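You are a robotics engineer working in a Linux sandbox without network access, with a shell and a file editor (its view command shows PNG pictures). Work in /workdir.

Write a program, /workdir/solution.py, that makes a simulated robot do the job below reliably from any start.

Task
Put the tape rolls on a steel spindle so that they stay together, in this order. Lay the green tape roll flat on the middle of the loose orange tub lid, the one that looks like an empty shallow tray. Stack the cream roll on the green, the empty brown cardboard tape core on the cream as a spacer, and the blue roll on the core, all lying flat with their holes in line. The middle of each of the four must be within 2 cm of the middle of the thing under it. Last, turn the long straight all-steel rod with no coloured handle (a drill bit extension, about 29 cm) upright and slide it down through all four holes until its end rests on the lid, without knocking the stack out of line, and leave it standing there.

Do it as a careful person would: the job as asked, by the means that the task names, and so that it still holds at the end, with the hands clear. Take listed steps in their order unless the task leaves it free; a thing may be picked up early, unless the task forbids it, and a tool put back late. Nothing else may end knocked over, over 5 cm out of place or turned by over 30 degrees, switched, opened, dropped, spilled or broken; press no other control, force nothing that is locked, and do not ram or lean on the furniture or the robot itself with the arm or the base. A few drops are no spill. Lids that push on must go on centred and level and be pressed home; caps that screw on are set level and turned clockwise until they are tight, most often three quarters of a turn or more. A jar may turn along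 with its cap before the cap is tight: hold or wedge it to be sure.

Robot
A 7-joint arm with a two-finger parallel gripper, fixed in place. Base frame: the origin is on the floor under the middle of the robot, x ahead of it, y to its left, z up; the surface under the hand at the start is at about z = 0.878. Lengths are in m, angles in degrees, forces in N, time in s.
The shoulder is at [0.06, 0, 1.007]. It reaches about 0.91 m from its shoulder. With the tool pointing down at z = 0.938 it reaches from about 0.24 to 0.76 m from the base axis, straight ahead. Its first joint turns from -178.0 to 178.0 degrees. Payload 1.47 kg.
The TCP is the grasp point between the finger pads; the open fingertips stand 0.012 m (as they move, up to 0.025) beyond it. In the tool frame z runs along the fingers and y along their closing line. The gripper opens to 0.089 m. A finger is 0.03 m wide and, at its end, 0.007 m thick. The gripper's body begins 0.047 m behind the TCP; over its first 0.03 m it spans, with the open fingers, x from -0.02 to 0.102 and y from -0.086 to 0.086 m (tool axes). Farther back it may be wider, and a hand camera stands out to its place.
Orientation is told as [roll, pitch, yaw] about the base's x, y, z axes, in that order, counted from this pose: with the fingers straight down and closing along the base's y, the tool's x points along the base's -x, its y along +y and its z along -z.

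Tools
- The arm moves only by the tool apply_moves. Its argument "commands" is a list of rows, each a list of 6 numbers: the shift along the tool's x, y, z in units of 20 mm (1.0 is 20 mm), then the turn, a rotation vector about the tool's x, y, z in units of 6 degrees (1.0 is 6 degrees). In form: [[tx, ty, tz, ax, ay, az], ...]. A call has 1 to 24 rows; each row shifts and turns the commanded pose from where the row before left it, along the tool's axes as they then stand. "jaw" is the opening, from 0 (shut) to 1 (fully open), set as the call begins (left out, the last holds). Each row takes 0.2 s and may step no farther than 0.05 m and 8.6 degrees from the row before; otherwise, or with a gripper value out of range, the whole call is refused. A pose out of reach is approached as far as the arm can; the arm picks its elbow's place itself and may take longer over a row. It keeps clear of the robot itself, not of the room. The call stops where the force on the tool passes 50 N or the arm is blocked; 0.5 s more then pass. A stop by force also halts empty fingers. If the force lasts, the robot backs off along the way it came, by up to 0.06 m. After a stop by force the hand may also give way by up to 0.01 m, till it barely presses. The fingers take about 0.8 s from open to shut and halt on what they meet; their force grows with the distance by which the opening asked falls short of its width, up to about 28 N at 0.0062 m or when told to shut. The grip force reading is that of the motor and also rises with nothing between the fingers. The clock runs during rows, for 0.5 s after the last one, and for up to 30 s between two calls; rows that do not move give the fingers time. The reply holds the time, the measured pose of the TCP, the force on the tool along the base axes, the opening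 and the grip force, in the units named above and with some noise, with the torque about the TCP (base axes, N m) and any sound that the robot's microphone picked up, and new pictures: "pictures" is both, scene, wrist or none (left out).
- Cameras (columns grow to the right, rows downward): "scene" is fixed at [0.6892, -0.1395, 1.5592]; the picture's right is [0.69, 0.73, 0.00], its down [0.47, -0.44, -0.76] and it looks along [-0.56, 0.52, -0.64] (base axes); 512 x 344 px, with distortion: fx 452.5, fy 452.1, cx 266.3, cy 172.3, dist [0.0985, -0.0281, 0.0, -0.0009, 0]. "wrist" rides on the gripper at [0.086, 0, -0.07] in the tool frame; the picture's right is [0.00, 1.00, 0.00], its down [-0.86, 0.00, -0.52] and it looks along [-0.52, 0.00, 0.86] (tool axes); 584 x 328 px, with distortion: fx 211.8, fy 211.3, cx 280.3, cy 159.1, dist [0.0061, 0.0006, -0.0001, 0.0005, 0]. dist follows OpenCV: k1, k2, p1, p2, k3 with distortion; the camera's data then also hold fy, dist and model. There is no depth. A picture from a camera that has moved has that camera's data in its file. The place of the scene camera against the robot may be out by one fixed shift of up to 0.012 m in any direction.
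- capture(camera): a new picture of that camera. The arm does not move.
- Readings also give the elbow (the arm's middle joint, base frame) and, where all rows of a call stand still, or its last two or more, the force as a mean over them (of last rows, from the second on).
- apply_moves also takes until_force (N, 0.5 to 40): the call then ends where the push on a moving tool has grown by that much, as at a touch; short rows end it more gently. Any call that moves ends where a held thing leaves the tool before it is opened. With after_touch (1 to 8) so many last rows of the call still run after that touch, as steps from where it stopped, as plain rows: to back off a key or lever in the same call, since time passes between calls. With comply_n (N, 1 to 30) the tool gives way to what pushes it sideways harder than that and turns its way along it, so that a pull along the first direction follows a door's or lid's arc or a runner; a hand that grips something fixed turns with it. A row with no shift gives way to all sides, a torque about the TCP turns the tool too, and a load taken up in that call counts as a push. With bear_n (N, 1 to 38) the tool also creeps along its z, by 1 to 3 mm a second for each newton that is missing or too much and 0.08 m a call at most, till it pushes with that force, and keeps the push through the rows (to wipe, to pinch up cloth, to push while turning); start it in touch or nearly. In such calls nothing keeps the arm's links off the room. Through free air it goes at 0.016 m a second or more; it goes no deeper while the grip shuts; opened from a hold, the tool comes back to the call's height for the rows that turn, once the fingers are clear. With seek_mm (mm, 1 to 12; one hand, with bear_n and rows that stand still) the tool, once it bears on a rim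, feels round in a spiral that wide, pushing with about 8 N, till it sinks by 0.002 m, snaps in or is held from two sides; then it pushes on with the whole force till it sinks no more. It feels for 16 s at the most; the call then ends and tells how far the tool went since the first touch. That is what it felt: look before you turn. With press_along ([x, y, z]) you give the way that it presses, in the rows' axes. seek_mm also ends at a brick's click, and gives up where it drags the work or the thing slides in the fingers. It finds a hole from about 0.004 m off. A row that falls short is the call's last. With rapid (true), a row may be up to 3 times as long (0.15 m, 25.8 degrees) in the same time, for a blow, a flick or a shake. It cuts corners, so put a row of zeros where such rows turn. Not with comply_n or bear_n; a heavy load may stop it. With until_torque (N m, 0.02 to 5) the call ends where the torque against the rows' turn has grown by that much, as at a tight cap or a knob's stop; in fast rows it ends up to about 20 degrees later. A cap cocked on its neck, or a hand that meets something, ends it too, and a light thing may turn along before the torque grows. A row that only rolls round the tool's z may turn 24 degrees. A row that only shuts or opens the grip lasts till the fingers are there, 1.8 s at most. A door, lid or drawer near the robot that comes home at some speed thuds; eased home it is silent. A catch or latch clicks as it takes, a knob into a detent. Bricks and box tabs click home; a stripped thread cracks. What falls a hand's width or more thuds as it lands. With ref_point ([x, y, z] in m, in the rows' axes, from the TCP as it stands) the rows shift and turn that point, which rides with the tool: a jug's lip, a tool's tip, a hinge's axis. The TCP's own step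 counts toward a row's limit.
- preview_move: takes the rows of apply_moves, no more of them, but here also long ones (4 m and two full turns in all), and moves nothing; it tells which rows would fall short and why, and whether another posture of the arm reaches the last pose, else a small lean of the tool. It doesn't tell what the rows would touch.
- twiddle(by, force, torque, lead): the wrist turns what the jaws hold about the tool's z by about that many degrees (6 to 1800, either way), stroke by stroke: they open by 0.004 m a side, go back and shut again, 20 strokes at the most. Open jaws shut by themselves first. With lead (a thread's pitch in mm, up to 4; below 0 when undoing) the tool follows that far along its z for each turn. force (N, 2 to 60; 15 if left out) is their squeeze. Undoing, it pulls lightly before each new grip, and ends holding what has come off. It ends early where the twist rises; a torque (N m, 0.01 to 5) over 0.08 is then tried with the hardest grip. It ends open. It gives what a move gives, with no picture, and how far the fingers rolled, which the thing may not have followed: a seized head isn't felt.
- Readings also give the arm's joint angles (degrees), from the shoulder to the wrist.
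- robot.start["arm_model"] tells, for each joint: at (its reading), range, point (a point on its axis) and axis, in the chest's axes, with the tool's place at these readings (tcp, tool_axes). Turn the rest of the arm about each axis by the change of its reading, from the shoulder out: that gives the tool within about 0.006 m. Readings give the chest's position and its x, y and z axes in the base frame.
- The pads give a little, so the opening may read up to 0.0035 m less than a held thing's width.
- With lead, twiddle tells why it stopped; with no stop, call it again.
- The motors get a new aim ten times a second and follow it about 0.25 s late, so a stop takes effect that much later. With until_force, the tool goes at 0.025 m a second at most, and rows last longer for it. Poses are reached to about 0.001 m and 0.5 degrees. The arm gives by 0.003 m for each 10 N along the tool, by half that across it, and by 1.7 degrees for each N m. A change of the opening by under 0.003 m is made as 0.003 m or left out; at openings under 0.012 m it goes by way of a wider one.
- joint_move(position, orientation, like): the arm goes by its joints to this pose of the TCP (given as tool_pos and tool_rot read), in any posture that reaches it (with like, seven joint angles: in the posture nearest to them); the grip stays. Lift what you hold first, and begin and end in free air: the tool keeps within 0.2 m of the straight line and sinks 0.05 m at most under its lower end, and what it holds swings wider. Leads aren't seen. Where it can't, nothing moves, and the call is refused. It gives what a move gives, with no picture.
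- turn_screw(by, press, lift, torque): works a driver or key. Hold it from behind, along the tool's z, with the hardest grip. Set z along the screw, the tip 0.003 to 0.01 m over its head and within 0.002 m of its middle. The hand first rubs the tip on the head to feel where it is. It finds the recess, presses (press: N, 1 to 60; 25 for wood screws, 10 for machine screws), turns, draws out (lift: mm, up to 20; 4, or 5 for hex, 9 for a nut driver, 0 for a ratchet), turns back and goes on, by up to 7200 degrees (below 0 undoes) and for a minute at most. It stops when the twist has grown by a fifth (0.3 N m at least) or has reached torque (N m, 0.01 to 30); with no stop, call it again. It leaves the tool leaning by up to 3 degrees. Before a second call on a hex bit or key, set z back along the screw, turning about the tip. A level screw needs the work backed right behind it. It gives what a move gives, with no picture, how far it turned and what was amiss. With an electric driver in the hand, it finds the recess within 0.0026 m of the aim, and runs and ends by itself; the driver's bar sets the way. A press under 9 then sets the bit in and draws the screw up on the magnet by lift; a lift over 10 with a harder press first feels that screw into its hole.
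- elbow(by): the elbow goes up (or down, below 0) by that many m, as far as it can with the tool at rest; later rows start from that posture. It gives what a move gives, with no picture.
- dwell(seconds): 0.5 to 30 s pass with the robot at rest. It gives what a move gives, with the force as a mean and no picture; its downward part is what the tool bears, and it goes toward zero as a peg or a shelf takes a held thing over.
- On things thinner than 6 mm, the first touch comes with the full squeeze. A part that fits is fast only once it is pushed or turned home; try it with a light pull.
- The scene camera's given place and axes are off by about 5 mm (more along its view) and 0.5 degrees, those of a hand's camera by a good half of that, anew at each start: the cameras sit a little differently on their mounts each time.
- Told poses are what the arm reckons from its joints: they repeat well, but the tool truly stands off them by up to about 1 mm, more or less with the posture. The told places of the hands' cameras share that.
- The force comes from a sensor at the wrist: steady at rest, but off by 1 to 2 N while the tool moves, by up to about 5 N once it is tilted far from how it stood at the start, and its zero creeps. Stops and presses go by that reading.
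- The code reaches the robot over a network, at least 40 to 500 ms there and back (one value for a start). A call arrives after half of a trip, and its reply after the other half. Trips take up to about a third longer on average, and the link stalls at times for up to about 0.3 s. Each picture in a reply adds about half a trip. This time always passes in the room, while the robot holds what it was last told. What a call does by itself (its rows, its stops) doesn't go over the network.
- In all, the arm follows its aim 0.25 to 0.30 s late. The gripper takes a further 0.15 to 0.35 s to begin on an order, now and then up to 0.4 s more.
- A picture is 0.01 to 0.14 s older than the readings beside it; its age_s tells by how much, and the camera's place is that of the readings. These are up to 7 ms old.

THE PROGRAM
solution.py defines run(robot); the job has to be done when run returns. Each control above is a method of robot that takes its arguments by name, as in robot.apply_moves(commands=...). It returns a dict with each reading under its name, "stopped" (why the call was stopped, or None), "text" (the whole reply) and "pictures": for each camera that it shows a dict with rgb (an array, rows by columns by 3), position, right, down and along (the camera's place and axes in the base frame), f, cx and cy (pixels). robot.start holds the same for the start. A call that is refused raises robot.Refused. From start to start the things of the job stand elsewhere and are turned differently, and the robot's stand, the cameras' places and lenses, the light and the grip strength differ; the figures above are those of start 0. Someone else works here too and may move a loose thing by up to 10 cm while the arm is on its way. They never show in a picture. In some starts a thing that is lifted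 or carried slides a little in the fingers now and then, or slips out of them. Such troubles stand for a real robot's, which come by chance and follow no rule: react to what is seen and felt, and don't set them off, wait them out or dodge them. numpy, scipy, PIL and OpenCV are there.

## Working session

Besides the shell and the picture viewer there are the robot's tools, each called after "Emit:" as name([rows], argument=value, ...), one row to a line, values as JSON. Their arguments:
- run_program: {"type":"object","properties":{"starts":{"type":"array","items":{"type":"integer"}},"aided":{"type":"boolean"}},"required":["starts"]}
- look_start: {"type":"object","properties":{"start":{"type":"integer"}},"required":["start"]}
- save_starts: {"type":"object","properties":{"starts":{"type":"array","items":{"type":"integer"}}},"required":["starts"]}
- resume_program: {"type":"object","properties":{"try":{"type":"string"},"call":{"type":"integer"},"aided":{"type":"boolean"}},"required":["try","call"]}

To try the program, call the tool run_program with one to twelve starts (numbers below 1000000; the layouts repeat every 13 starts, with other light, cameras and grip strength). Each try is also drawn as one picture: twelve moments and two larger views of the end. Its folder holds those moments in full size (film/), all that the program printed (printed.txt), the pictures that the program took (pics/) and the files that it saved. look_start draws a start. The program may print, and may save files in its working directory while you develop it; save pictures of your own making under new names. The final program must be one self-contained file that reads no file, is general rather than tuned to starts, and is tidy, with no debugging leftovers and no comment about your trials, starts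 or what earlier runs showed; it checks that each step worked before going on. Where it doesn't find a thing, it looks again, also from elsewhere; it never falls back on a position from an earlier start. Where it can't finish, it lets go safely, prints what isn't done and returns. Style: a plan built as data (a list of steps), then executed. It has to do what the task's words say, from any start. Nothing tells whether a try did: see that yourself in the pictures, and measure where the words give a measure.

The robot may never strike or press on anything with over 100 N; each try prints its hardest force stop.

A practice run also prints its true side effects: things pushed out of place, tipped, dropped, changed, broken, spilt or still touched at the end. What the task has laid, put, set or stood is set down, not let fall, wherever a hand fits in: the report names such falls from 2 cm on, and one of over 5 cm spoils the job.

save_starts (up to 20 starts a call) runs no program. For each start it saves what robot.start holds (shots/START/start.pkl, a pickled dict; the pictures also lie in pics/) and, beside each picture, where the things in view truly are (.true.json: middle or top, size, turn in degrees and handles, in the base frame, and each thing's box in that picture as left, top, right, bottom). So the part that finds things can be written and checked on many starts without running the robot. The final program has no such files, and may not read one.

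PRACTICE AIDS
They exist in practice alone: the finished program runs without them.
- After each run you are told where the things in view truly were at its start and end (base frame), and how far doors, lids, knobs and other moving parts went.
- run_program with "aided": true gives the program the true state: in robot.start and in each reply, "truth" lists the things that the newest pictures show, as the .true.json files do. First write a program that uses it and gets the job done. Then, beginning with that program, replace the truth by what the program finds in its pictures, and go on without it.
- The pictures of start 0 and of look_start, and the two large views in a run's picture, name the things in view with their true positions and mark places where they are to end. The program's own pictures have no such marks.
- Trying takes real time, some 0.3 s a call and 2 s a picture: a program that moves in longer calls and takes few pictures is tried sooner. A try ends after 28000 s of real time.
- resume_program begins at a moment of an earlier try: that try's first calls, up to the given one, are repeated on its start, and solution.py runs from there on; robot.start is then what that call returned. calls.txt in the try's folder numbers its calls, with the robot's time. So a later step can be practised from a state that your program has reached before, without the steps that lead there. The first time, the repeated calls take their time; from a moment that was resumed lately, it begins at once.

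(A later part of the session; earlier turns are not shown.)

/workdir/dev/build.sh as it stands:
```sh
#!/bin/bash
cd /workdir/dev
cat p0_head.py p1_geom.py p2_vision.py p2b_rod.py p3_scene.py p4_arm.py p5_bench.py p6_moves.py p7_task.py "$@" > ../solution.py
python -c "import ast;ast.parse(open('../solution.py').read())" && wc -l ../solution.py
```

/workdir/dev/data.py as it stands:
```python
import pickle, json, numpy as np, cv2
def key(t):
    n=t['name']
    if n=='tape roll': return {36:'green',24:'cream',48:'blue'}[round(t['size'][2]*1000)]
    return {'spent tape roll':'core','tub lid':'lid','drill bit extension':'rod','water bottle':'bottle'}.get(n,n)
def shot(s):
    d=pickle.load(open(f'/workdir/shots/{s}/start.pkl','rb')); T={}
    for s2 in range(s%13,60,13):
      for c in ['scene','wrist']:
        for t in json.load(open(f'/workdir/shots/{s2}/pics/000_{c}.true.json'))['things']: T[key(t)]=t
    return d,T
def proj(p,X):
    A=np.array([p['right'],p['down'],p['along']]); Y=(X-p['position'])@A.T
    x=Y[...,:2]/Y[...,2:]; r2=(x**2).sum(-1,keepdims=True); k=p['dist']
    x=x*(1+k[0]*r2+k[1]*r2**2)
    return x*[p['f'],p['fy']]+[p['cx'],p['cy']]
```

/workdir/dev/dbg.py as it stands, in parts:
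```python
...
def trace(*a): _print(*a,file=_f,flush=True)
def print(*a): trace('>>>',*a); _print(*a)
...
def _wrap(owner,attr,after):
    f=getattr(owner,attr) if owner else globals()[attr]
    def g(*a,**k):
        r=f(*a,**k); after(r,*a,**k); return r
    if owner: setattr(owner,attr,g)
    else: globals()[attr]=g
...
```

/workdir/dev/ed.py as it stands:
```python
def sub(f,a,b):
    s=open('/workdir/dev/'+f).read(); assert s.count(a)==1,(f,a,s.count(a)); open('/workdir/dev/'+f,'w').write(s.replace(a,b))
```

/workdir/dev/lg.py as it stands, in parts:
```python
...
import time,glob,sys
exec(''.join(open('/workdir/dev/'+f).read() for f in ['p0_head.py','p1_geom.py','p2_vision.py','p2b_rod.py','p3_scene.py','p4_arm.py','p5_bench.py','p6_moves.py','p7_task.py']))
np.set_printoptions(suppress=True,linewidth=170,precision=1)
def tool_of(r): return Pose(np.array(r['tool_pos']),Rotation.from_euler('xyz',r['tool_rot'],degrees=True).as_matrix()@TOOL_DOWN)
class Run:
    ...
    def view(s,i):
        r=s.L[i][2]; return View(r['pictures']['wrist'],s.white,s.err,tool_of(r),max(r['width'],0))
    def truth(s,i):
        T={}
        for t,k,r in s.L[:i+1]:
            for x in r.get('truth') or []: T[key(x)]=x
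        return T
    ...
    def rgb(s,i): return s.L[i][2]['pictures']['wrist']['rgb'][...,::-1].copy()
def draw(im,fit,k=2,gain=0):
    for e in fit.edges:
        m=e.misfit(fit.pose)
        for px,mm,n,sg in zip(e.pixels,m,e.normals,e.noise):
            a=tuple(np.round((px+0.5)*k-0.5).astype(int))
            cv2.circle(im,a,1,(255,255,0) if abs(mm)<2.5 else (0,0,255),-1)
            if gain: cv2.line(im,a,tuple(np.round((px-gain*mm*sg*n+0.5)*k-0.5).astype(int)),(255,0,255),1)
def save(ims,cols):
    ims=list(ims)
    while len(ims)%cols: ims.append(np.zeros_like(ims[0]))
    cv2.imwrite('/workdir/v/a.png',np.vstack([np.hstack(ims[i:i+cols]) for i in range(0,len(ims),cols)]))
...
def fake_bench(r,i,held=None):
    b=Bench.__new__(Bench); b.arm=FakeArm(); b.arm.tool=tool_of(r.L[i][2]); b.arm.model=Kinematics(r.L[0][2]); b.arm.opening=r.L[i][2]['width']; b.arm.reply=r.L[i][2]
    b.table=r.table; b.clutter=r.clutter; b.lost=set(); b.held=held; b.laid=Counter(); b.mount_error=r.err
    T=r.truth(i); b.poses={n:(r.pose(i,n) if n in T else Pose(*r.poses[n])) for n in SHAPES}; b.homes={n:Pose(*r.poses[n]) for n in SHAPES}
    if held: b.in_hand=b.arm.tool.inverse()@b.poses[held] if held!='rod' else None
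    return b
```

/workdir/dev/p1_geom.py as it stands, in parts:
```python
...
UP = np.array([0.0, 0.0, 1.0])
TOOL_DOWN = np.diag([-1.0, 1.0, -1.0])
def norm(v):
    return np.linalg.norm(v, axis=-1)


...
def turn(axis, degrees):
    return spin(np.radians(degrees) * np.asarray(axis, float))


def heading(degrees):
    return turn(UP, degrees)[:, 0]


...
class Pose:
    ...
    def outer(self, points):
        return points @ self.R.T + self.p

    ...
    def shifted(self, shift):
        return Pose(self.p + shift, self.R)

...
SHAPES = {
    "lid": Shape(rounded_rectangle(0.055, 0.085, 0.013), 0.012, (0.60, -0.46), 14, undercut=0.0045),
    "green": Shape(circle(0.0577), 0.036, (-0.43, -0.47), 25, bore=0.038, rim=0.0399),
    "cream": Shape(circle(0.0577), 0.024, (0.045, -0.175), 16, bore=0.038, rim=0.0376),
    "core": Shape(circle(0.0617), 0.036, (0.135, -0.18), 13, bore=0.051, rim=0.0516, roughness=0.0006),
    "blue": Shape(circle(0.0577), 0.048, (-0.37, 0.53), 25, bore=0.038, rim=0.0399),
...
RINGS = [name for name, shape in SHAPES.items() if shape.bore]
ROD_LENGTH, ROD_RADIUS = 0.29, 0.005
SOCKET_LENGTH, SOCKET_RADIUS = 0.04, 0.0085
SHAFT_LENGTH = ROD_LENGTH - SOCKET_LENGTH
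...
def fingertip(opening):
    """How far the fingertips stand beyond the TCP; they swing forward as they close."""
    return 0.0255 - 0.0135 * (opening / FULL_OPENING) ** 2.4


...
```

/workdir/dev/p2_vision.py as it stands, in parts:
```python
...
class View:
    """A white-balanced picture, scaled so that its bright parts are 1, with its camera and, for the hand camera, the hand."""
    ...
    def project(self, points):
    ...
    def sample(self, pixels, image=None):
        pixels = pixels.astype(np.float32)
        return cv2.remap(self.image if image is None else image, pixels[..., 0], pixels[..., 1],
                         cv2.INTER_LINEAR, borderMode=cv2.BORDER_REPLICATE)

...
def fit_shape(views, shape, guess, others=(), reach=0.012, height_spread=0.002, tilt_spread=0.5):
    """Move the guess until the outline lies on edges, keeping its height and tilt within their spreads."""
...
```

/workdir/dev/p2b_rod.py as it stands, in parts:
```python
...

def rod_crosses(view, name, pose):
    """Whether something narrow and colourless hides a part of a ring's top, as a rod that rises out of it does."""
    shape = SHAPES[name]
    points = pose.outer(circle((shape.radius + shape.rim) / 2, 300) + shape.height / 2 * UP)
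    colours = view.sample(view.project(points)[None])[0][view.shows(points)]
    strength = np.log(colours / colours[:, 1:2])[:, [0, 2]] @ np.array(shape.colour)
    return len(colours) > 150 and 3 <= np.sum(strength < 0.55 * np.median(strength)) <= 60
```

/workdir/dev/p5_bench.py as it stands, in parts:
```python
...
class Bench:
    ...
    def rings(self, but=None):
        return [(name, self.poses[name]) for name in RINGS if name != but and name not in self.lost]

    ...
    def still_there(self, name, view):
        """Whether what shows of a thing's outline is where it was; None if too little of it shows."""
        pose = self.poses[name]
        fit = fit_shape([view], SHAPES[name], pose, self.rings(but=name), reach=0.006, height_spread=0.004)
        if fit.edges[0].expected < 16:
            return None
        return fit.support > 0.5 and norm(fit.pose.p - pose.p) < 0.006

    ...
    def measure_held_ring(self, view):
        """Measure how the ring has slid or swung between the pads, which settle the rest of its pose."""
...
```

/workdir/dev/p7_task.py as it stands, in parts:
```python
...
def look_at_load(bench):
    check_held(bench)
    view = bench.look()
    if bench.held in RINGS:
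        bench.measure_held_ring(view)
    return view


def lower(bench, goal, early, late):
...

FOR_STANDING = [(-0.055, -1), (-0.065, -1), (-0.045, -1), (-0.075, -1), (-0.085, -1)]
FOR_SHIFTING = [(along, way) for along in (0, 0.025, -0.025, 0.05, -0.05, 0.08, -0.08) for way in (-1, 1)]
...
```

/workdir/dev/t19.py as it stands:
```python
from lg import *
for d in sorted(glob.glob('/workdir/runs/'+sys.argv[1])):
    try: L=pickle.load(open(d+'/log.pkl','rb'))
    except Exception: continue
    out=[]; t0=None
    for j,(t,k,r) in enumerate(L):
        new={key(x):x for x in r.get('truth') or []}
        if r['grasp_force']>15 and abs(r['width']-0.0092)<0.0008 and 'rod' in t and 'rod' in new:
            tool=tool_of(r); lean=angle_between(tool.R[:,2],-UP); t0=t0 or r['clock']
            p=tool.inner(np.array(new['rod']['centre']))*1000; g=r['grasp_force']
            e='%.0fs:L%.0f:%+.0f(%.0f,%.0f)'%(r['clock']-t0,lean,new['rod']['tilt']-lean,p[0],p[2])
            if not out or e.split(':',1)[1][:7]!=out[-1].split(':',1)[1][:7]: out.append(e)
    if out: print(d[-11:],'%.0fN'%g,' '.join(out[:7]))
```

View /workdir/v/a.png

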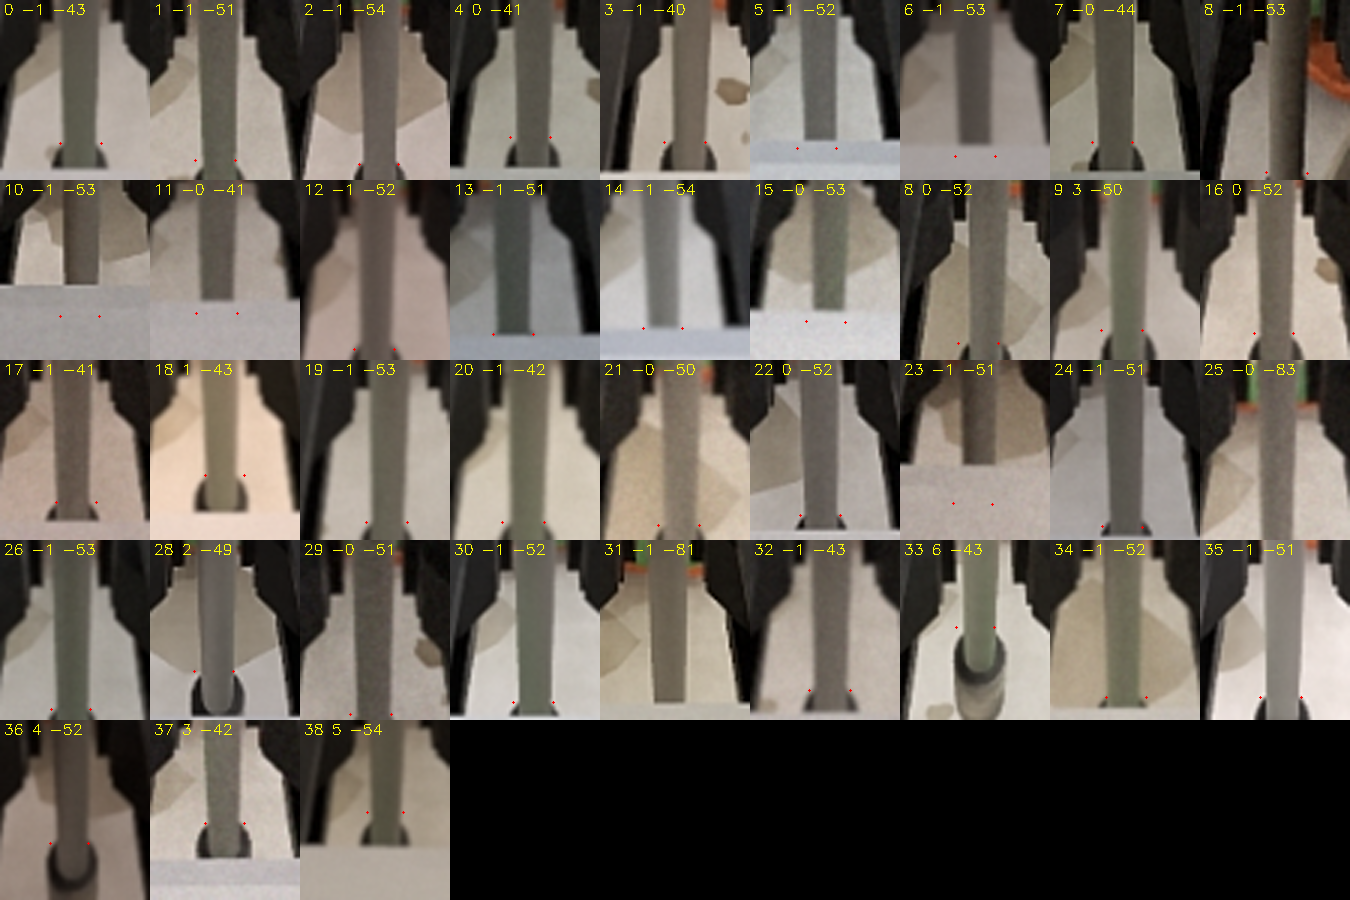

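```bash
cd /workdir/dev; cat > t24.py <<'E'
from lg import *
D=pickle.load(open('rodviews.pkl','rb'))
PAD=np.array([0,0,0.02])
def ridge(v):
    c=np.log(v.image)
    g=norm(cv2.blur(cv2.Sobel(c,-1,1,0,ksize=1),(1,7)))
    g=g/(cv2.GaussianBlur(g,(0,0),1.5)+0.02)
    return g.astype(np.float32)
def taper(v,along,G):
    ys=np.arange(-20,21)*0.0001; res=[]
    ths=np.arange(-5,20,0.25)
    for th in ths:
        pose=v.tool@Pose(PAD,turn([0,1,0],th))
        s=[v.sample(v.project(pose.outer(np.stack(np.broadcast_arrays(along[:,None],ys+side,0.0),-1))),G).mean(0) for side in (-0.005,0.005)]
        res.append(np.max(s[0]*s[1]))
    return ths[np.argmax(res)],max(res)
E_=[];last=None
for n,pic,white,err,tool,w,th,c in D:
    v=View(pic,white,err,Pose(*tool),w)
    G=ridge(v); end=c[0]+0.145
    a=taper(v,np.arange(0.02,min(end-0.008,0.088),0.001),G)
    if n!=last: print(n,'true %+.1f'%th,np.round(c*1000),'taper %+.2f %.2f'%a, '%.1f'%(a[0]-th))
    E_.append(a[0]-th); last=n
E_=np.array(E_); print(np.median(E_),np.percentile(np.abs(E_-np.median(E_)),[50,80,90,95,100]))
E
python t24.py
```

```text
006_start0 true -1.0 [-43.  -0.  21.] taper -0.75 1.54 0.3
008_start1 true -0.8 [-51.  -0.  20.] taper +0.25 1.77 1.1
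008_start2 true -0.8 [-54.   0.  20.] taper -1.25 1.71 -0.4
008_start4 true +0.2 [-41.   0.  20.] taper -1.50 1.89 -1.7
009_start3 true -1.0 [-40.   0.  20.] taper -2.25 1.61 -1.2
009_start5 true -0.9 [-52.  -0.  20.] taper -0.75 1.59 0.1
009_start6 true -1.0 [-53.   0.  20.] taper +7.00 1.32 8.0
009_start7 true -0.3 [-44.  -0.  19.] taper -2.00 1.99 -1.7
009_start8 true -0.9 [-53.  -0.  19.] taper +0.75 1.69 1.6
010_start10 true -1.0 [-53.  -0.  20.] taper -2.50 1.62 -1.5
010_start11 true -0.4 [-41.   0.  19.] taper +2.50 1.70 2.9
010_start12 true -0.8 [-52.   1.  20.] taper -5.00 1.51 -4.2
010_start13 true -1.0 [-51.   0.  20.] taper -2.00 1.72 -1.0
010_start14 true -0.7 [-54.   0.  20.] taper -0.50 1.65 0.2
010_start15 true -0.1 [-53.   0.  20.] taper -1.75 1.42 -1.6
010_start8 true +0.0 [-52.  -1.  20.] taper +0.00 2.05 -0.0
010_start9 true +2.8 [-50.  -0.  22.] taper +2.50 1.63 -0.3
011_start16 true +0.0 [-52.  -0.  20.] taper +0.25 1.79 0.2
011_start17 true -0.9 [-41.   0.  20.] taper +2.25 1.59 3.2
011_start18 true +1.3 [-43.   0.  23.] taper -2.00 1.44 -3.3
011_start19 true -0.6 [-53.   0.  20.] taper -1.25 1.83 -0.6
011_start20 true -0.8 [-42.   0.  20.] taper -1.25 1.67 -0.5
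011_start21 true -0.1 [-50.  -0.  20.] taper -1.25 1.48 -1.2
011_start22 true +0.1 [-52.  -1.  20.] taper -1.75 1.57 -1.9
011_start23 true -1.1 [-51.  -0.  20.] taper -1.50 1.66 -0.4
013_start24 true -1.1 [-51.   0.  19.] taper -0.50 1.61 0.6
014_start25 true -0.0 [-83.   0.  20.] taper +1.00 1.79 1.0
014_start26 true -1.0 [-53.   1.  21.] taper -2.50 1.95 -1.5
014_start28 true +2.2 [-49.  -0.  22.] taper +2.00 1.54 -0.2
014_start29 true -0.3 [-51.  -0.  20.] taper +0.50 1.68 0.8
015_start30 true -1.0 [-52.   0.  21.] taper -1.00 1.80 -0.0
015_start31 true -0.5 [-81.   0.  20.] taper -5.00 1.55 -4.5
015_start32 true -0.7 [-43.  -1.  19.] taper -2.75 1.59 -2.0
018_start33 true +6.0 [-43.  -0.  26.] taper +4.75 1.85 -1.2
018_start34 true -1.0 [-52.  -0.  19.] taper -0.25 1.67 0.8
018_start35 true -0.5 [-51.   0.  20.] taper -1.50 1.80 -1.0
018_start36 true +4.0 [-52.   0.  22.] taper +3.75 1.22 -0.2
018_start37 true +3.0 [-42.  -1.  22.] taper +1.75 1.49 -1.2
018_start38 true +5.1 [-54.   1.  24.] taper +6.25 1.70 1.1
-0.4003507144294929 [ 1.1  2.3  3.9  5.9 12.4]
```

```bash
cd /workdir/dev; cat > t25.py <<'E'
from lg import *
D=pickle.load(open('rodviews.pkl','rb'))
def rod_swing(view, in_hand):
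    pad, shoulder = in_hand.p * UP, in_hand.outer(np.array([ROD_LENGTH / 2 - SOCKET_LENGTH, 0, 0]))
    angles, across = np.arange(-4, 12.1, 0.25), np.arange(-26, 27)[:, None] * [0, 0.0005, 0]
    points = np.array([pad + turn([0, 1, 0], angle) @ (shoulder - pad) + across for angle in angles]) + 0.003*UP
    strip = np.log(view.sample(view.project(view.tool.outer(points))).mean(axis=2))
    drop = strip[6:] - strip[:-6]
    score = np.minimum(drop[:, 9:18], drop[:, 35:44]) - np.maximum(np.minimum(drop[:, :9], drop[:, 44:]), 0)
    score = score.max(axis=1)
    return angles[3 + np.argmax(score)], score.max()
last=None
for n,pic,white,err,tool,w,th,c in D:
    v=View(pic,white,err,Pose(*tool),w)
    along=min((-0.045,-0.055,-0.085),key=lambda a:abs(a+0.003-c[0]))
    a=rod_swing(v,Pose(np.array([along,0,0.02]),TOOL_DOWN))
    if n!=last or a[1]>0.2: print(' ' if n==last else '*',n,'true %+.1f'%th,np.round(c*1000),'shoulder %+.2f %.2f'%a, '%.1f'%(a[0]-th) if a[1]>0.2 else '')
    last=n
E
python t25.py
```

```text
* 006_start0 true -1.0 [-43.  -0.  21.] shoulder +0.00 0.86 1.0
  006_start0 true -1.0 [-43.  -0.  21.] shoulder +2.50 0.31 3.5
  006_start0 true -1.0 [-43.   0.  21.] shoulder +3.00 0.23 4.0
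* 008_start1 true -0.8 [-51.  -0.  20.] shoulder -0.25 0.80 0.6
* 008_start2 true -0.8 [-54.   0.  20.] shoulder +0.25 0.87 1.1
  008_start2 true +0.0 [-55.   0.  21.] shoulder +2.50 0.21 2.5
  008_start2 true -0.0 [-56.  -0.  21.] shoulder +4.50 0.22 4.5
* 008_start4 true +0.2 [-41.   0.  20.] shoulder +0.75 0.91 0.6
  008_start4 true -0.2 [-41.  -0.  21.] shoulder +1.00 0.37 1.2
* 009_start3 true -1.0 [-40.   0.  20.] shoulder +0.25 0.87 1.2
  009_start3 true -1.1 [-40.  -0.  20.] shoulder +0.50 0.44 1.6
  009_start3 true -1.1 [-41.  -0.  20.] shoulder +2.00 0.27 3.1
* 009_start5 true -0.9 [-52.  -0.  20.] shoulder -2.50 0.01 
* 009_start6 true -1.0 [-53.   0.  20.] shoulder -0.75 0.02 
* 009_start7 true -0.3 [-44.  -0.  19.] shoulder -0.25 0.98 0.0
  009_start7 true -0.0 [-43.   1.  20.] shoulder +0.25 0.49 0.3
  009_start7 true -0.1 [-44.   0.  20.] shoulder +2.00 0.21 2.1
* 009_start8 true -0.9 [-53.  -0.  19.] shoulder -0.25 0.08 
* 010_start10 true -1.0 [-53.  -0.  20.] shoulder +0.25 0.02 
* 010_start11 true -0.4 [-41.   0.  19.] shoulder +1.00 0.01 
* 010_start12 true -0.8 [-52.   1.  20.] shoulder +0.50 0.61 1.3
* 010_start13 true -1.0 [-51.   0.  20.] shoulder -1.50 0.00 
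* 010_start14 true -0.7 [-54.   0.  20.] shoulder -3.25 0.00 
* 010_start15 true -0.1 [-53.   0.  20.] shoulder -2.50 0.01 
* 010_start8 true +0.0 [-52.  -1.  20.] shoulder +0.75 0.75 0.7
  010_start8 true -0.0 [-51.  -0.  21.] shoulder +1.00 0.56 1.0
  010_start8 true -0.0 [-51.   0.  20.] shoulder -0.25 0.21 -0.2
* 010_start9 true +2.8 [-50.  -0.  22.] shoulder +3.00 0.88 0.2
  010_start9 true +2.1 [-50.   1.  22.] shoulder +3.00 0.64 0.9
  010_start9 true +2.9 [-50.  -0.  22.] shoulder +2.25 0.41 -0.6
* 011_start16 true +0.0 [-52.  -0.  20.] shoulder +0.25 0.91 0.2
  011_start16 true -0.0 [-52.  -1.  21.] shoulder +1.00 0.60 1.0
  011_start16 true -0.0 [-52.   0.  20.] shoulder +1.00 0.26 1.0
* 011_start17 true -0.9 [-41.   0.  20.] shoulder +0.25 0.78 1.2
  011_start17 true -1.3 [-42.  -0.  20.] shoulder +0.50 0.67 1.8
  011_start17 true -0.9 [-41.  -1.  20.] shoulder +3.50 0.21 4.4
* 011_start18 true +1.3 [-43.   0.  23.] shoulder +2.25 0.68 1.0
  011_start18 true +1.0 [-42.   1.  23.] shoulder +2.25 0.26 1.2
* 011_start19 true -0.6 [-53.   0.  20.] shoulder +0.00 0.66 0.6
  011_start19 true -0.0 [-52.  -0.  20.] shoulder +0.75 0.37 0.8
* 011_start20 true -0.8 [-42.   0.  20.] shoulder +0.25 0.65 1.0
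  011_start20 true -0.8 [-41.  -0.  20.] shoulder +1.00 0.41 1.8
  011_start20 true -0.2 [-41.  -1.  20.] shoulder +0.25 0.20 0.5
* 011_start21 true -0.1 [-50.  -0.  20.] shoulder +1.00 0.46 1.1
  011_start21 true +0.0 [-50.  -0.  19.] shoulder +1.00 0.58 1.0
* 011_start22 true +0.1 [-52.  -1.  20.] shoulder +1.25 0.77 1.1
  011_start22 true -0.0 [-51.  -0.  20.] shoulder +1.50 0.32 1.5
* 011_start23 true -1.1 [-51.  -0.  20.] shoulder +3.00 0.01 
* 013_start24 true -1.1 [-51.   0.  19.] shoulder +0.50 0.69 1.6
  013_start24 true -0.9 [-52.  -1.  20.] shoulder +1.00 0.48 1.9
  013_start24 true -1.0 [-52.  -0.  19.] shoulder +1.25 0.22 2.2
* 014_start25 true -0.0 [-83.   0.  20.] shoulder +0.25 -0.01 
* 014_start26 true -1.0 [-53.   1.  21.] shoulder +0.50 0.57 1.5
  014_start26 true -0.8 [-54.   0.  21.] shoulder +0.75 0.45 1.6
* 014_start28 true +2.2 [-49.  -0.  22.] shoulder +3.00 1.06 0.8
  014_start28 true +1.9 [-49.  -1.  23.] shoulder +3.00 0.42 1.1
* 014_start29 true -0.3 [-51.  -0.  20.] shoulder +6.25 0.02 
* 015_start30 true -1.0 [-52.   0.  21.] shoulder +0.75 0.49 1.7
  015_start30 true -0.9 [-52.   0.  20.] shoulder +0.75 0.53 1.6
* 015_start31 true -0.5 [-81.   0.  20.] shoulder +2.25 0.01 
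* 015_start32 true -0.7 [-43.  -1.  19.] shoulder +0.00 0.66 0.7
* 018_start33 true +6.0 [-43.  -0.  26.] shoulder +6.50 0.80 0.5
* 018_start34 true -1.0 [-52.  -0.  19.] shoulder +0.50 0.34 1.5
* 018_start35 true -0.5 [-51.   0.  20.] shoulder +0.50 1.06 1.0
* 018_start36 true +4.0 [-52.   0.  22.] shoulder +4.50 0.73 0.5
* 018_start37 true +3.0 [-42.  -1.  22.] shoulder +3.50 0.95 0.5
* 018_start38 true +5.1 [-54.   1.  24.] shoulder +4.00 0.67 -1.1
```

```bash
cd /workdir/dev; python - <<'E'
from ed import sub
sub('p2b_rod.py','''def rod_crosses(''','''def fit_held_rod(view, in_hand):
    """The held rod's pose, swung between the pads to where its socket's dark shoulder shows on both sides of the shaft.

    The palm hides the shoulder only while the rod has hardly swung; the pose then stays as it is.
    """
    pad = np.array([0.0, 0.0, fingertip(2 * ROD_RADIUS) - ROD_RADIUS])
    poses = [Pose(pad - R @ pad, R) @ in_hand for R in (turn([0, 1, 0], angle) for angle in np.arange(-4, 12, 0.25))]
    shoulder = np.array([[SHAFT_LENGTH - ROD_LENGTH / 2, y, -0.0055] for y in np.linspace(-0.013, 0.013, 53)])
    points = view.tool.outer(np.array([pose.outer(shoulder) for pose in poses]))
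    strip = np.log(view.sample(view.project(points)).mean(axis=2))
    darkening = strip[6:] - strip[:-6]
    on_socket = np.minimum(darkening[:, 9:18], darkening[:, 35:44])
    outside = np.minimum(darkening[:, :9], darkening[:, 44:])
    score = (on_socket - np.maximum(outside, 0)).max(axis=1)
    return poses[3 + np.argmax(score)] if score.max() > 0.3 else in_hand


def rod_crosses(''')
sub('p7_task.py','''    if bench.held in RINGS:
        bench.measure_held_ring(view)
    return view''','''    if bench.held in RINGS:
        bench.measure_held_ring(view)
    else:
        bench.in_hand = fit_held_rod(view, bench.in_hand)
    return view''')
sub('p7_task.py','FOR_STANDING = [(-0.055, -1), (-0.065, -1), (-0.045, -1), (-0.075, -1), (-0.085, -1)]','FOR_STANDING = [(along, -1) for along in (-0.038, -0.046, -0.055, -0.065, -0.075, -0.085)]')
open('dbg.py','a').write('''_wrap(None,'fit_held_rod',lambda r,v,h: trace('     held rod',np.round(r.p*1000,1),'swing %.1f'%np.degrees(np.arcsin(r.R[2,0])),'seen' if r is not h else 'hidden'))\n''')
E
cat > t26.py <<'E'
from lg import *
D=pickle.load(open('rodviews.pkl','rb'))
last=None;E=[]
for n,pic,white,err,tool,w,th,c in D:
    if n==last: continue
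    last=n
    v=View(pic,white,err,Pose(*tool),w)
    along=min((-0.045,-0.055,-0.085),key=lambda a:abs(a+0.003-c[0]))
    h=Pose(np.array([along,0,0.0205]),TOOL_DOWN); r=fit_held_rod(v,h)
    if r is not h: E.append(round(np.degrees(np.arcsin(r.R[2,0]))-th,1))
print(np.array(E),np.mean(E),np.std(E))
E
python t26.py
grep -h "still" ../runs/01[1-8]*/trace.txt | awk '{print $2,$3,$4,$5}' | sort | awk '{k=$1" "$2; n[k]++; if(!(k in lo)||$3<lo[k])lo[k]=$3} END{for(k in n)print k,n[k],lo[k]}'
```

```text
[ 0.  -0.4  0.1 -0.7  0.  -1.2  0.3 -0.3 -0.8 -1.   0.2 -0.  -0.4 -0.2  0.1  0.1  0.6  0.5 -0.2  0.5 -0.5 -0.7  0.5  0.  -0.5 -0.5 -2.1] -0.24444444444444444 0.5889937013643809
blue True 89 0.88
green True 33 0.55
core True 48 0.81
cream True 37 0.51
core False 2 0.0
lid True 35 0.93
```

```bash
cd /workdir/dev; cat > t27.py <<'E'
from lg import *
rng=np.random.default_rng(0)
base_of={'green':'lid','cream':'green','core':'cream','blue':'core'}
ims=[]
for d in sorted(glob.glob('/workdir/runs/018*')):
    r=Run(d.split('/')[-1])
    idx=[i for i in r.looks if r.L[i][0].endswith('place_ring/look')]
    for i in idx:
        T=r.truth(i); tool=tool_of(r.L[i][2])
        held=min(RINGS,key=lambda n:norm(np.array(T[n]['centre'])-tool.p) if n in T else 9)
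        base=base_of[held]; v=r.view(i); b=fake_bench(r,i,held)
        out=[]
        for dist in (0,0.008,0.012,0.02,0.03):
            s=[]
            for a in range(0,360,45) if dist else [0]:
                pose=b.poses[base].shifted(dist*heading(a))
                f=fit_shape([v],SHAPES[base],pose,b.rings(but=base),reach=0.006,height_spread=0.004)
                s.append((f.support if norm(f.pose.p-pose.p)<0.006 else 0) if f.edges[0].expected>=16 else -1)
                if not dist:
                    ex=f.edges[0].expected
                    if d.endswith('33'):
                        im=cv2.resize(r.rgb(i),None,fx=1,fy=1); draw(im,f,1); ims.append(im)
            out.append(np.round(np.sort(s)[::-1][:3],2).tolist())
        print(d[-7:],base,ex,out)
save(ims,2)
E
python t27.py
```

```text
start33 lid 41 [[0.95], [0.89, 0.8, 0.63], [0.69, 0.67, 0.64], [0.51, 0.5, 0.27], [0.39, 0.36, 0.28]]
start33 lid 42 [[0.95], [0.91, 0.91, 0.66], [0.69, 0.66, 0.59], [0.68, 0.54, 0.4], [0.57, 0.43, 0.31]]
start33 green 37 [[0.59], [0.0, 0.0, 0.0], [0.0, 0.0, 0.0], [0.0, 0.0, 0.0], [0.0, 0.0, 0.0]]
start33 cream 63 [[0.56], [0.34, 0.0, 0.0], [0.41, 0.36, 0.33], [0.38, 0.38, 0.31], [0.33, 0.27, 0.24]]
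start33 core 28 [[0.89], [0.86, 0.86, 0.34], [0.49, 0.0, 0.0], [0.38, 0.33, 0.0], [0.22, 0.21, 0.21]]
start34 lid 38 [[0.97], [0.86, 0.84, 0.65], [0.73, 0.66, 0.62], [0.67, 0.6, 0.52], [0.48, 0.44, 0.0]]
start34 green 33 [[0.67], [0.0, 0.0, 0.0], [0.0, 0.0, 0.0], [0.0, 0.0, 0.0], [0.0, 0.0, 0.0]]
start34 cream 54 [[0.57], [0.67, 0.63, 0.61], [0.34, 0.0, 0.0], [0.31, 0.24, 0.22], [0.34, 0.22, 0.13]]
start34 core 26 [[0.92], [0.54, 0.45, 0.43], [0.47, 0.46, 0.43], [0.41, 0.24, 0.0], [0.28, 0.2, 0.18]]
start35 lid 42 [[1.0], [0.85, 0.85, 0.68], [0.74, 0.67, 0.65], [0.54, 0.54, 0.54], [0.3, 0.0, 0.0]]
start35 green 35 [[0.6], [0.0, 0.0, 0.0], [0.0, 0.0, 0.0], [0.0, 0.0, 0.0], [0.0, 0.0, 0.0]]
start35 cream 54 [[0.61], [0.47, 0.41, 0.32], [0.29, 0.29, 0.25], [0.29, 0.28, 0.27], [0.18, 0.17, 0.14]]
start35 core 25 [[1.0], [0.45, 0.35, 0.32], [0.44, 0.44, 0.39], [0.34, 0.21, 0.16], [0.21, 0.0, 0.0]]
start36 lid 40 [[0.98], [0.94, 0.88, 0.88], [0.63, 0.58, 0.56], [0.54, 0.47, 0.28], [0.33, 0.29, 0.0]]
start36 green 38 [[0.55], [0.0, 0.0, 0.0], [0.0, 0.0, 0.0], [0.0, 0.0, 0.0], [0.0, 0.0, 0.0]]
start36 cream 59 [[0.51], [0.51, 0.0, 0.0], [0.35, 0.28, 0.26], [0.25, 0.12, 0.0], [0.36, 0.2, 0.13]]
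start36 core 33 [[0.94], [0.56, 0.39, 0.34], [0.71, 0.39, 0.36], [0.24, 0.18, 0.17], [0.16, 0.0, 0.0]]
start37 lid 38 [[1.0], [0.91, 0.72, 0.53], [0.78, 0.65, 0.64], [0.75, 0.59, 0.5], [0.49, 0.38, 0.3]]
start37 green 34 [[0.65], [0.25, 0.0, 0.0], [0.0, 0.0, 0.0], [0.0, 0.0, 0.0], [0.0, 0.0, 0.0]]
start37 cream 51 [[0.59], [0.65, 0.61, 0.49], [0.45, 0.43, 0.37], [0.41, 0.29, 0.29], [0.33, 0.24, 0.16]]
start37 core 26 [[0.96], [0.76, 0.76, 0.48], [0.76, 0.75, 0.38], [0.26, 0.24, 0.23], [0.26, 0.24, 0.0]]
start38 lid 45 [[0.96], [0.96, 0.84, 0.84], [0.69, 0.58, 0.47], [0.57, 0.55, 0.38], [0.35, 0.28, 0.0]]
start38 green 37 [[0.57], [0.57, 0.0, 0.0], [0.0, 0.0, 0.0], [0.0, 0.0, 0.0], [0.0, 0.0, 0.0]]
start38 cream 31 [[0.71], [0.74, 0.73, 0.71], [0.69, 0.22, 0.0], [0.4, 0.22, 0.18], [0.11, 0.0, 0.0]]
start38 core 22 [[0.95], [0.46, 0.27, 0.0], [0.29, 0.0, 0.0], [0.25, 0.0, 0.0], [0.23, 0.0, 0.0]]
```

View /workdir/v/a.png

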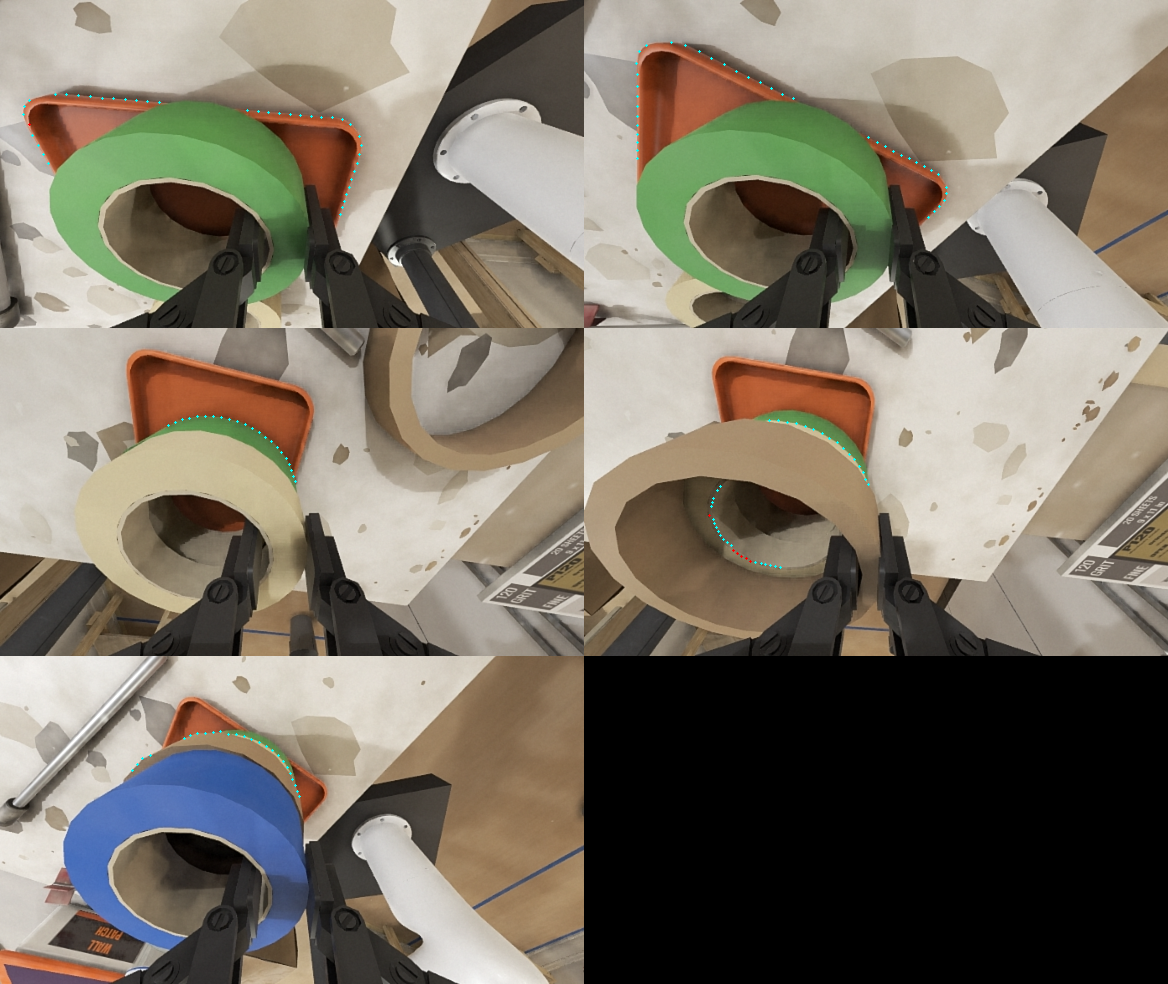

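```bash
cd /workdir/dev; python - <<'E'
from ed import sub
sub('p5_bench.py','return fit.support > 0.5 and norm','return fit.support > 0.45 and norm')
E
./build.sh dbg.py
```

```text
1760 ../solution.py
```

Emit:
run_program(starts=[33,36,37,38], aided=true)

```text
start 33: the program ran to its end; ended at 284 s after 154 calls; force stops 0; side effects: none; picture: runs/019_start33/film.png
truly, at the start (base frame, m): tape roll middle [0.396, 0.099, 0.916], turned 45.0 degrees; tub lid middle [0.304, 0.219, 0.903], turned 135.0 degrees; tape roll middle [0.206, 0.317, 0.909], turned -133.0 degrees; spent tape roll middle [0.49, 0.207, 0.916], turned 45.0 degrees; tape roll middle [0.559, 0.361, 0.922], turned 45.0 degrees; drill bit extension middle [0.38, 0.378, 0.904], turned 22.0 degrees; sandpaper pack middle [0.642, -0.077, 0.882], turned 43.0 degrees; spray bottle trigger middle [0.758, 0.06, 0.982], turned to -0.0 degrees (shut 0.0, open 24.0)
truly, at the end (base frame, m): tape roll middle [0.308, 0.214, 0.927], turned 91.0 degrees; tub lid middle [0.306, 0.216, 0.903], turned 132.0 degrees; tape roll middle [0.311, 0.213, 0.957], turned -113.0 degrees; spent tape roll middle [0.31, 0.211, 0.987], turned 57.0 degrees; tape roll middle [0.311, 0.209, 1.029], turned 18.0 degrees; drill bit extension middle [0.309, 0.213, 1.046], turned -141.0 degrees; nail set middle [0.64, 0.265, 0.905], turned -17.0 degrees; sandpaper pack middle [0.642, -0.077, 0.882], turned 43.0 degrees; hose swivel middle [0.682, 0.329, 0.913], turned 25.0 degrees; spare cabinet panel middle [0.469, 0.433, 0.888], turned 44.0 degrees
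truly, parts that move: spray bottle trigger turns from 0 (shut) to 24 (open) degrees: -0 at the start, -0 to -0 on the way, -0 at the end
Done.

start 36: the program ran to its end; ended at 259 s after 142 calls; force stops 0; side effects: none; picture: runs/019_start36/film.png
truly, at the start (base frame, m): tape roll middle [0.431, 0.134, 0.916], turned 45.0 degrees; tub lid middle [0.307, 0.204, 0.903], turned -44.0 degrees; tape roll middle [0.219, 0.346, 0.909], turned 45.0 degrees; spent tape roll middle [0.525, 0.242, 0.916], turned 45.0 degrees; tape roll middle [0.594, 0.396, 0.922], turned 45.0 degrees; drill bit extension middle [0.415, 0.413, 0.904], turned 22.0 degrees; water bottle cap middle [0.14, 0.423, 1.095], turned 65.0 degrees; water bottle middle [0.14, 0.423, 0.992], turned 65.0 degrees; small mixing paddle middle [0.225, 0.507, 0.909], turned -39.0 degrees; half sandpaper sheet middle [0.081, 0.605, 0.975], its own corners [[0.082, 0.498, 0.975], [0.185, 0.633, 0.975], [0.081, 0.712, 0.976], [-0.022, 0.576, 0.975]], 100% lying open; patch compound tub middle [0.089, 0.612, 0.926], turned 49.0 degrees; spare cabinet panel middle [0.504, 0.469, 0.888], turned 44.0 degrees; spray wand middle [0.453, 0.678, 0.915], turned 13.0 degrees
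truly, at the end (base frame, m): tape roll middle [0.308, 0.204, 0.927], turned 55.0 degrees; tub lid middle [0.308, 0.205, 0.903], turned -44.0 degrees; tape roll middle [0.31, 0.203, 0.957], turned 10.0 degrees; spent tape roll middle [0.31, 0.203, 0.987], turned 69.0 degrees; tape roll middle [0.311, 0.202, 1.029], turned 44.0 degrees; drill bit extension middle [0.313, 0.201, 1.046], turned -142.0 degrees; sandpaper pack middle [0.677, -0.041, 0.882], turned 43.0 degrees; nail set middle [0.675, 0.301, 0.905], turned -17.0 degrees
truly, parts that move: spray bottle trigger turns from 0 (shut) to 24 (open) degrees: -0 at the start, -0 to -0 on the way, -0 at the end
stack the core on the cream roll: the cream roll shifted at the touch
Done.

start 37: the program ran to its end; ended at 240 s after 134 calls; force stops 0; side effects: none; picture: runs/019_start37/film.png
truly, at the start (base frame, m): tape roll middle [0.396, 0.17, 0.916], turned 45.0 degrees; tub lid middle [0.304, 0.29, 0.903], turned 135.0 degrees; tape roll middle [0.162, 0.34, 0.909], turned -54.0 degrees; spent tape roll middle [0.49, 0.277, 0.916], turned 45.0 degrees; tape roll middle [0.559, 0.431, 0.922], turned 45.0 degrees; drill bit extension middle [0.38, 0.448, 0.904], turned 22.0 degrees; water bottle cap middle [0.104, 0.459, 1.095], turned 65.0 degrees; water bottle middle [0.104, 0.458, 0.992], turned 65.0 degrees; spare cabinet panel middle [0.469, 0.504, 0.888], turned 44.0 degrees; small mixing paddle middle [0.189, 0.542, 0.909], turned -39.0 degrees; nail set middle [0.64, 0.336, 0.905], turned -17.0 degrees
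truly, at the end (base frame, m): tape roll middle [0.303, 0.287, 0.927], turned 55.0 degrees; tub lid middle [0.304, 0.29, 0.903], turned 135.0 degrees; tape roll middle [0.304, 0.287, 0.957], turned 17.0 degrees; spent tape roll middle [0.306, 0.287, 0.987], turned 56.0 degrees; tape roll middle [0.305, 0.285, 1.029], turned 56.0 degrees; drill bit extension middle [0.304, 0.286, 1.046], turned -131.0 degrees; nail set middle [0.64, 0.336, 0.905], turned -17.0 degrees; spray bottle trigger middle [0.758, 0.131, 0.982], turned to -0.0 degrees (shut 0.0, open 24.0); sandpaper pack middle [0.642, -0.006, 0.882], turned 43.0 degrees; hose swivel middle [0.682, 0.399, 0.913], turned 25.0 degrees; spare cabinet panel middle [0.469, 0.504, 0.888], turned 44.0 degrees; nut driver middle [0.658, 0.495, 0.908], turned 31.0 degrees; water bottle cap middle [0.104, 0.459, 1.095], turned 65.0 degrees
truly, parts that move: spray bottle trigger turns from 0 (shut) to 24 (open) degrees: -0 at the start, -0 to -0 on the way, -0 at the end
Done.

start 38: the program ran to its end; ended at 264 s after 142 calls; force stops 0; side effects: none; picture: runs/019_start38/film.png
truly, at the start (base frame, m): tape roll middle [0.457, 0.107, 0.916], turned 142.0 degrees; tub lid middle [0.339, 0.255, 0.903], turned 135.0 degrees; tape roll middle [0.219, 0.346, 0.909], turned 45.0 degrees; spent tape roll middle [0.525, 0.242, 0.916], turned 45.0 degrees; tape roll middle [0.594, 0.396, 0.922], turned 45.0 degrees; drill bit extension middle [0.415, 0.413, 0.904], turned 22.0 degrees; water bottle cap middle [0.14, 0.423, 1.095], turned 65.0 degrees; sandpaper pack middle [0.677, -0.041, 0.882], turned 43.0 degrees; nail set middle [0.675, 0.3, 0.905], turned -17.0 degrees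; water bottle middle [0.14, 0.423, 0.992], turned 65.0 degrees; spray bottle trigger middle [0.793, 0.096, 0.982], turned to -0.0 degrees (shut 0.0, open 24.0)
truly, at the end (base frame, m): tape roll middle [0.339, 0.252, 0.927], turned 163.0 degrees; tub lid middle [0.34, 0.255, 0.903], turned 135.0 degrees; tape roll middle [0.343, 0.25, 0.957], turned 54.0 degrees; spent tape roll middle [0.345, 0.247, 0.987], turned 76.0 degrees; tape roll middle [0.342, 0.248, 1.029], turned 56.0 degrees; drill bit extension middle [0.344, 0.246, 1.046], turned -139.0 degrees; nail set middle [0.675, 0.3, 0.905], turned -17.0 degrees; sandpaper pack middle [0.677, -0.041, 0.882], turned 43.0 degrees; spray bottle trigger middle [0.793, 0.096, 0.982], turned to -0.0 degrees (shut 0.0, open 24.0); hose swivel middle [0.718, 0.364, 0.913], turned 25.0 degrees; spare cabinet panel middle [0.504, 0.469, 0.888], turned 44.0 degrees; water bottle cap middle [0.14, 0.423, 1.095], turned 65.0 degrees
truly, parts that move: spray bottle trigger turns from 0 (shut) to 24 (open) degrees: -0 at the start, -0 to -0 on the way, -0 at the end
stack the core on the cream roll: the cream roll shifted at the touch
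Done.
```

```bash
cd /workdir/dev; python t19.py '019*' | cut -c1-200; grep -h "held rod" ../runs/019*/trace.txt; for s in 36 38; do echo == $s; grep -n -B14 -A10 "shifted at" ../runs/019_start$s/trace.txt | cut -c1-210; done
```

```text
019_start33 20N 0s:L1:+0(-37,19) 1s:L1:-1(-37,20) 8s:L0:+1(-37,20) 13s:L90:-1(-37,20) 19s:L92:-0(-38,20)
019_start36 28N 0s:L0:+1(-36,20) 1s:L0:-0(-36,20) 8s:L0:+1(-36,20) 12s:L90:-0(-36,19) 13s:L90:-1(-35,20) 18s:L91:-0(-37,20) 23s:L91:-1(-37,20)
019_start37 26N 0s:L0:+1(-36,20) 1s:L0:-0(-36,20) 8s:L1:+3(-37,22) 10s:L0:+8(-37,24) 13s:L90:+8(-36,22) 14s:L90:+7(-37,22) 18s:L84:+8(-37,23)
019_start38 28N 0s:L0:+1(-39,19) 2s:L0:-0(-38,19) 13s:L90:-1(-37,20) 18s:L90:-0(-37,20)
     held rod [-38.    0.   18.6] swing -2.2 seen
     held rod [-38.    0.   19.5] swing -1.0 seen
     held rod [-37.8   0.   24.1] swing 6.0 seen
     held rod [-38.    0.   20.1] swing 0.0 hidden
== 36
152-     options 9 [1.0231 1.0391 1.0391 1.0391]
153-#76 stack_ring/place_ring/travel 134.5 [0.3321, 0.1513, 1.0212] [0.1, -0.1, -156.3] F [0.1, 0.1, -0.5] w 0.0149 27.4 q [54, -35, -19, 138, -12, 76, 17]  
154-     * true core [0.31, 0.202, 1.009] 45.0 1
155-#77 stack_ring/place_ring/look_at_load/look 135.3 [0.3322, 0.1517, 1.0213] [0.1, -0.1, -156.3] F [-0.1, 0.3, -0.6] w 0.0149 28.1 q [54, -35, -19, 138, -12, 76, 17]  
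156-     held core [0.3104 0.2013 1.0094] tilt 0.1 err [ 0.4 -0.7  0.4] true tilt 1 in hand [  0.  -54.2  11.8]
157-     still cream True 0.95 63 [ 0.3 -0.8 -0.7]
158-#78 stack_ring/place_ring/touch_down 136.5 [0.3329, 0.1522, 1.0125] [0.1, 0.0, -156.3] F [-0.1, 0.3, -0.5] w 0.0149 28.3 q [54, -35, -20, 139, -12, 75, 17]  
159-     * true core [0.311, 0.202, 1.0] 45.0 1
160-#79 stack_ring/place_ring/touch_down/lower 140.5 [0.333, 0.1522, 0.9992] [-0.3, 0.0, -156.8] F [0.2, 0.1, 1.3] w 0.0149 27.7 q [53, -35, -20, 141, -12, 72, 17] stopped in row 17: the force on the tool chang
161-     * true core [0.311, 0.202, 0.987] 44.0 1
162-#80 stack_ring/place_ring/look 141.3 [0.333, 0.1522, 0.9993] [-0.3, 0.0, -156.8] F [0.0, -0.1, 1.6] w 0.0149 28.1 q [53, -35, -20, 141, -12, 72, 17]  
163-     still cream False 0.44 26 [ 0.2 -0.4 -0.6]
164-#81 stack_ring/place_ring 142.8 [0.3327, 0.1515, 1.0241] [-0.3, 0.1, -156.8] F [0.2, 0.0, -0.7] w 0.0149 27.8 q [53, -35, -19, 137, -11, 77, 17]  
165-     * true core [0.311, 0.202, 1.012] 44.0 1
166:>>> stack the core on the cream roll: the cream roll shifted at the touch
167-     options 32 [-0.0541 -0.0541 -0.0345 -0.0343]
168-     options 9 [1.0252 1.0412 1.0412 1.0412]
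169-#82 stack_ring/place_ring/travel 145.0 [0.26, 0.2517, 1.0258] [-0.2, 0.0, -134.1] F [-0.2, 0.0, -0.7] w 0.0144 28.5 q [65, -32, -11, 136, -6, 76, 11]  
170-     * true core [0.221, 0.29, 1.014] 69.0 0
171-#83 stack_ring/place_ring/look_at_load/look 145.8 [0.2601, 0.2513, 1.0256] [-0.2, 0.0, -134.1] F [0.0, 0.2, -0.7] w 0.0144 27.9 q [65, -32, -11, 136, -6, 76, 11]  
172-     held core [0.2211 0.2891 1.0138] tilt 0.2 err [0.1 0.1 0.8] true tilt 0 in hand [  0.  -54.2  12. ]
173-     measure True cream [0.3107 0.2025 0.9594] tilt 0.0 err [0.7 0.5 2.4] true tilt 0
174-     options 9 [1.0235 1.0395 1.0395 1.0395]
175-#84 stack_ring/place_ring/travel 148.1 [0.3496, 0.1641, 1.0215] [0.4, 0.0, -134.1] F [-0.2, 0.4, -0.6] w 0.0144 27.6 q [58, -31, -23, 134, -12, 75, -4]  
176-     * true core [0.31, 0.202, 1.009] 69.0 1
== 38
153-     options 9 [1.0305 1.0465 1.0465 1.0465]
154-#76 stack_ring/place_ring/travel 138.1 [0.3615, 0.1981, 1.0325] [0.5, -0.2, -159.6] F [0.0, 0.1, -0.3] w 0.0097 27.6 q [50, -23, -13, 128, -6, 75, 18]  
155-     * true core [0.342, 0.249, 1.01] 56.0 0
156-#77 stack_ring/place_ring/look_at_load/look 138.9 [0.3614, 0.1982, 1.0321] [0.5, -0.2, -159.6] F [0.1, 0.1, 0.1] w 0.0097 27.8 q [50, -23, -13, 128, -6, 75, 18]  
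157-     held core [0.3425 0.2488 1.0102] tilt 0.5 err [ 0.5 -0.2  0.2] true tilt 0 in hand [  0.  -54.2  21.4]
158-     still cream True 0.99 74 [-0.1 -1.  -1.7]
159-#78 stack_ring/place_ring/touch_down 140.1 [0.3633, 0.1971, 1.0229] [-0.3, 0.0, -159.6] F [0.1, 0.1, -0.3] w 0.0097 27.4 q [49, -24, -14, 130, -6, 73, 18]  
160-     * true core [0.344, 0.249, 1.001] 56.0 0
161-#79 stack_ring/place_ring/touch_down/lower 144.3 [0.3622, 0.1986, 1.0091] [-0.2, 0.0, -159.5] F [-0.1, -0.1, 1.1] w 0.0097 27.9 q [49, -23, -14, 132, -6, 71, 18] stopped in row 18: the force on the tool cha
162-     * true core [0.343, 0.25, 0.987] 56.0 0
163-#80 stack_ring/place_ring/look 145.2 [0.3623, 0.1986, 1.0092] [-0.2, 0.0, -159.6] F [0.0, 0.1, 1.0] w 0.0097 28.2 q [49, -23, -14, 132, -6, 71, 18]  
164-     still cream False 0.35 22 [ 0.4 -0.8  0.2]
165-#81 stack_ring/place_ring 146.7 [0.3625, 0.1991, 1.0347] [-0.2, 0.1, -159.6] F [0.2, 0.1, -0.1] w 0.0097 27.6 q [49, -24, -13, 128, -5, 75, 18]  
166-     * true core [0.343, 0.251, 1.013] 56.0 0
167:>>> stack the core on the cream roll: the cream roll shifted at the touch
168-     options 32 [-0.0541 -0.0541 -0.0345 -0.0343]
169-     options 9 [1.0356 1.0516 1.0516 1.0516]
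170-#82 stack_ring/place_ring/travel 148.9 [0.2957, 0.3011, 1.035] [0.4, -0.1, -137.3] F [0.1, -0.3, -0.2] w 0.0097 27.8 q [58, -19, -5, 124, -2, 74, 11]  
171-     * true core [0.258, 0.341, 1.013] 79.0 0
172-#83 stack_ring/place_ring/look_at_load/look 149.8 [0.2951, 0.3003, 1.0349] [0.4, -0.1, -137.4] F [0.2, 0.1, -0.2] w 0.0097 27.9 q [58, -19, -5, 125, -2, 74, 11]  
173-     held core [0.2585 0.3401 1.0127] tilt 0.4 err [0.5 0.1 0.7] true tilt 0 in hand [  0.  -54.2  21.8]
174-     measure True cream [0.3432 0.2492 0.9597] tilt 0.0 err [ 1.2 -0.8  2.7] true tilt 0
175-     options 9 [1.0332 1.0492 1.0492 1.0492]
176-#84 stack_ring/place_ring/travel 151.9 [0.3806, 0.2102, 1.0316] [0.2, 0.3, -136.8] F [0.2, 0.2, -0.2] w 0.0097 28.5 q [50, -19, -15, 125, -5, 73, -5]  
177-     * true core [0.343, 0.25, 1.01] 79.0 1
```

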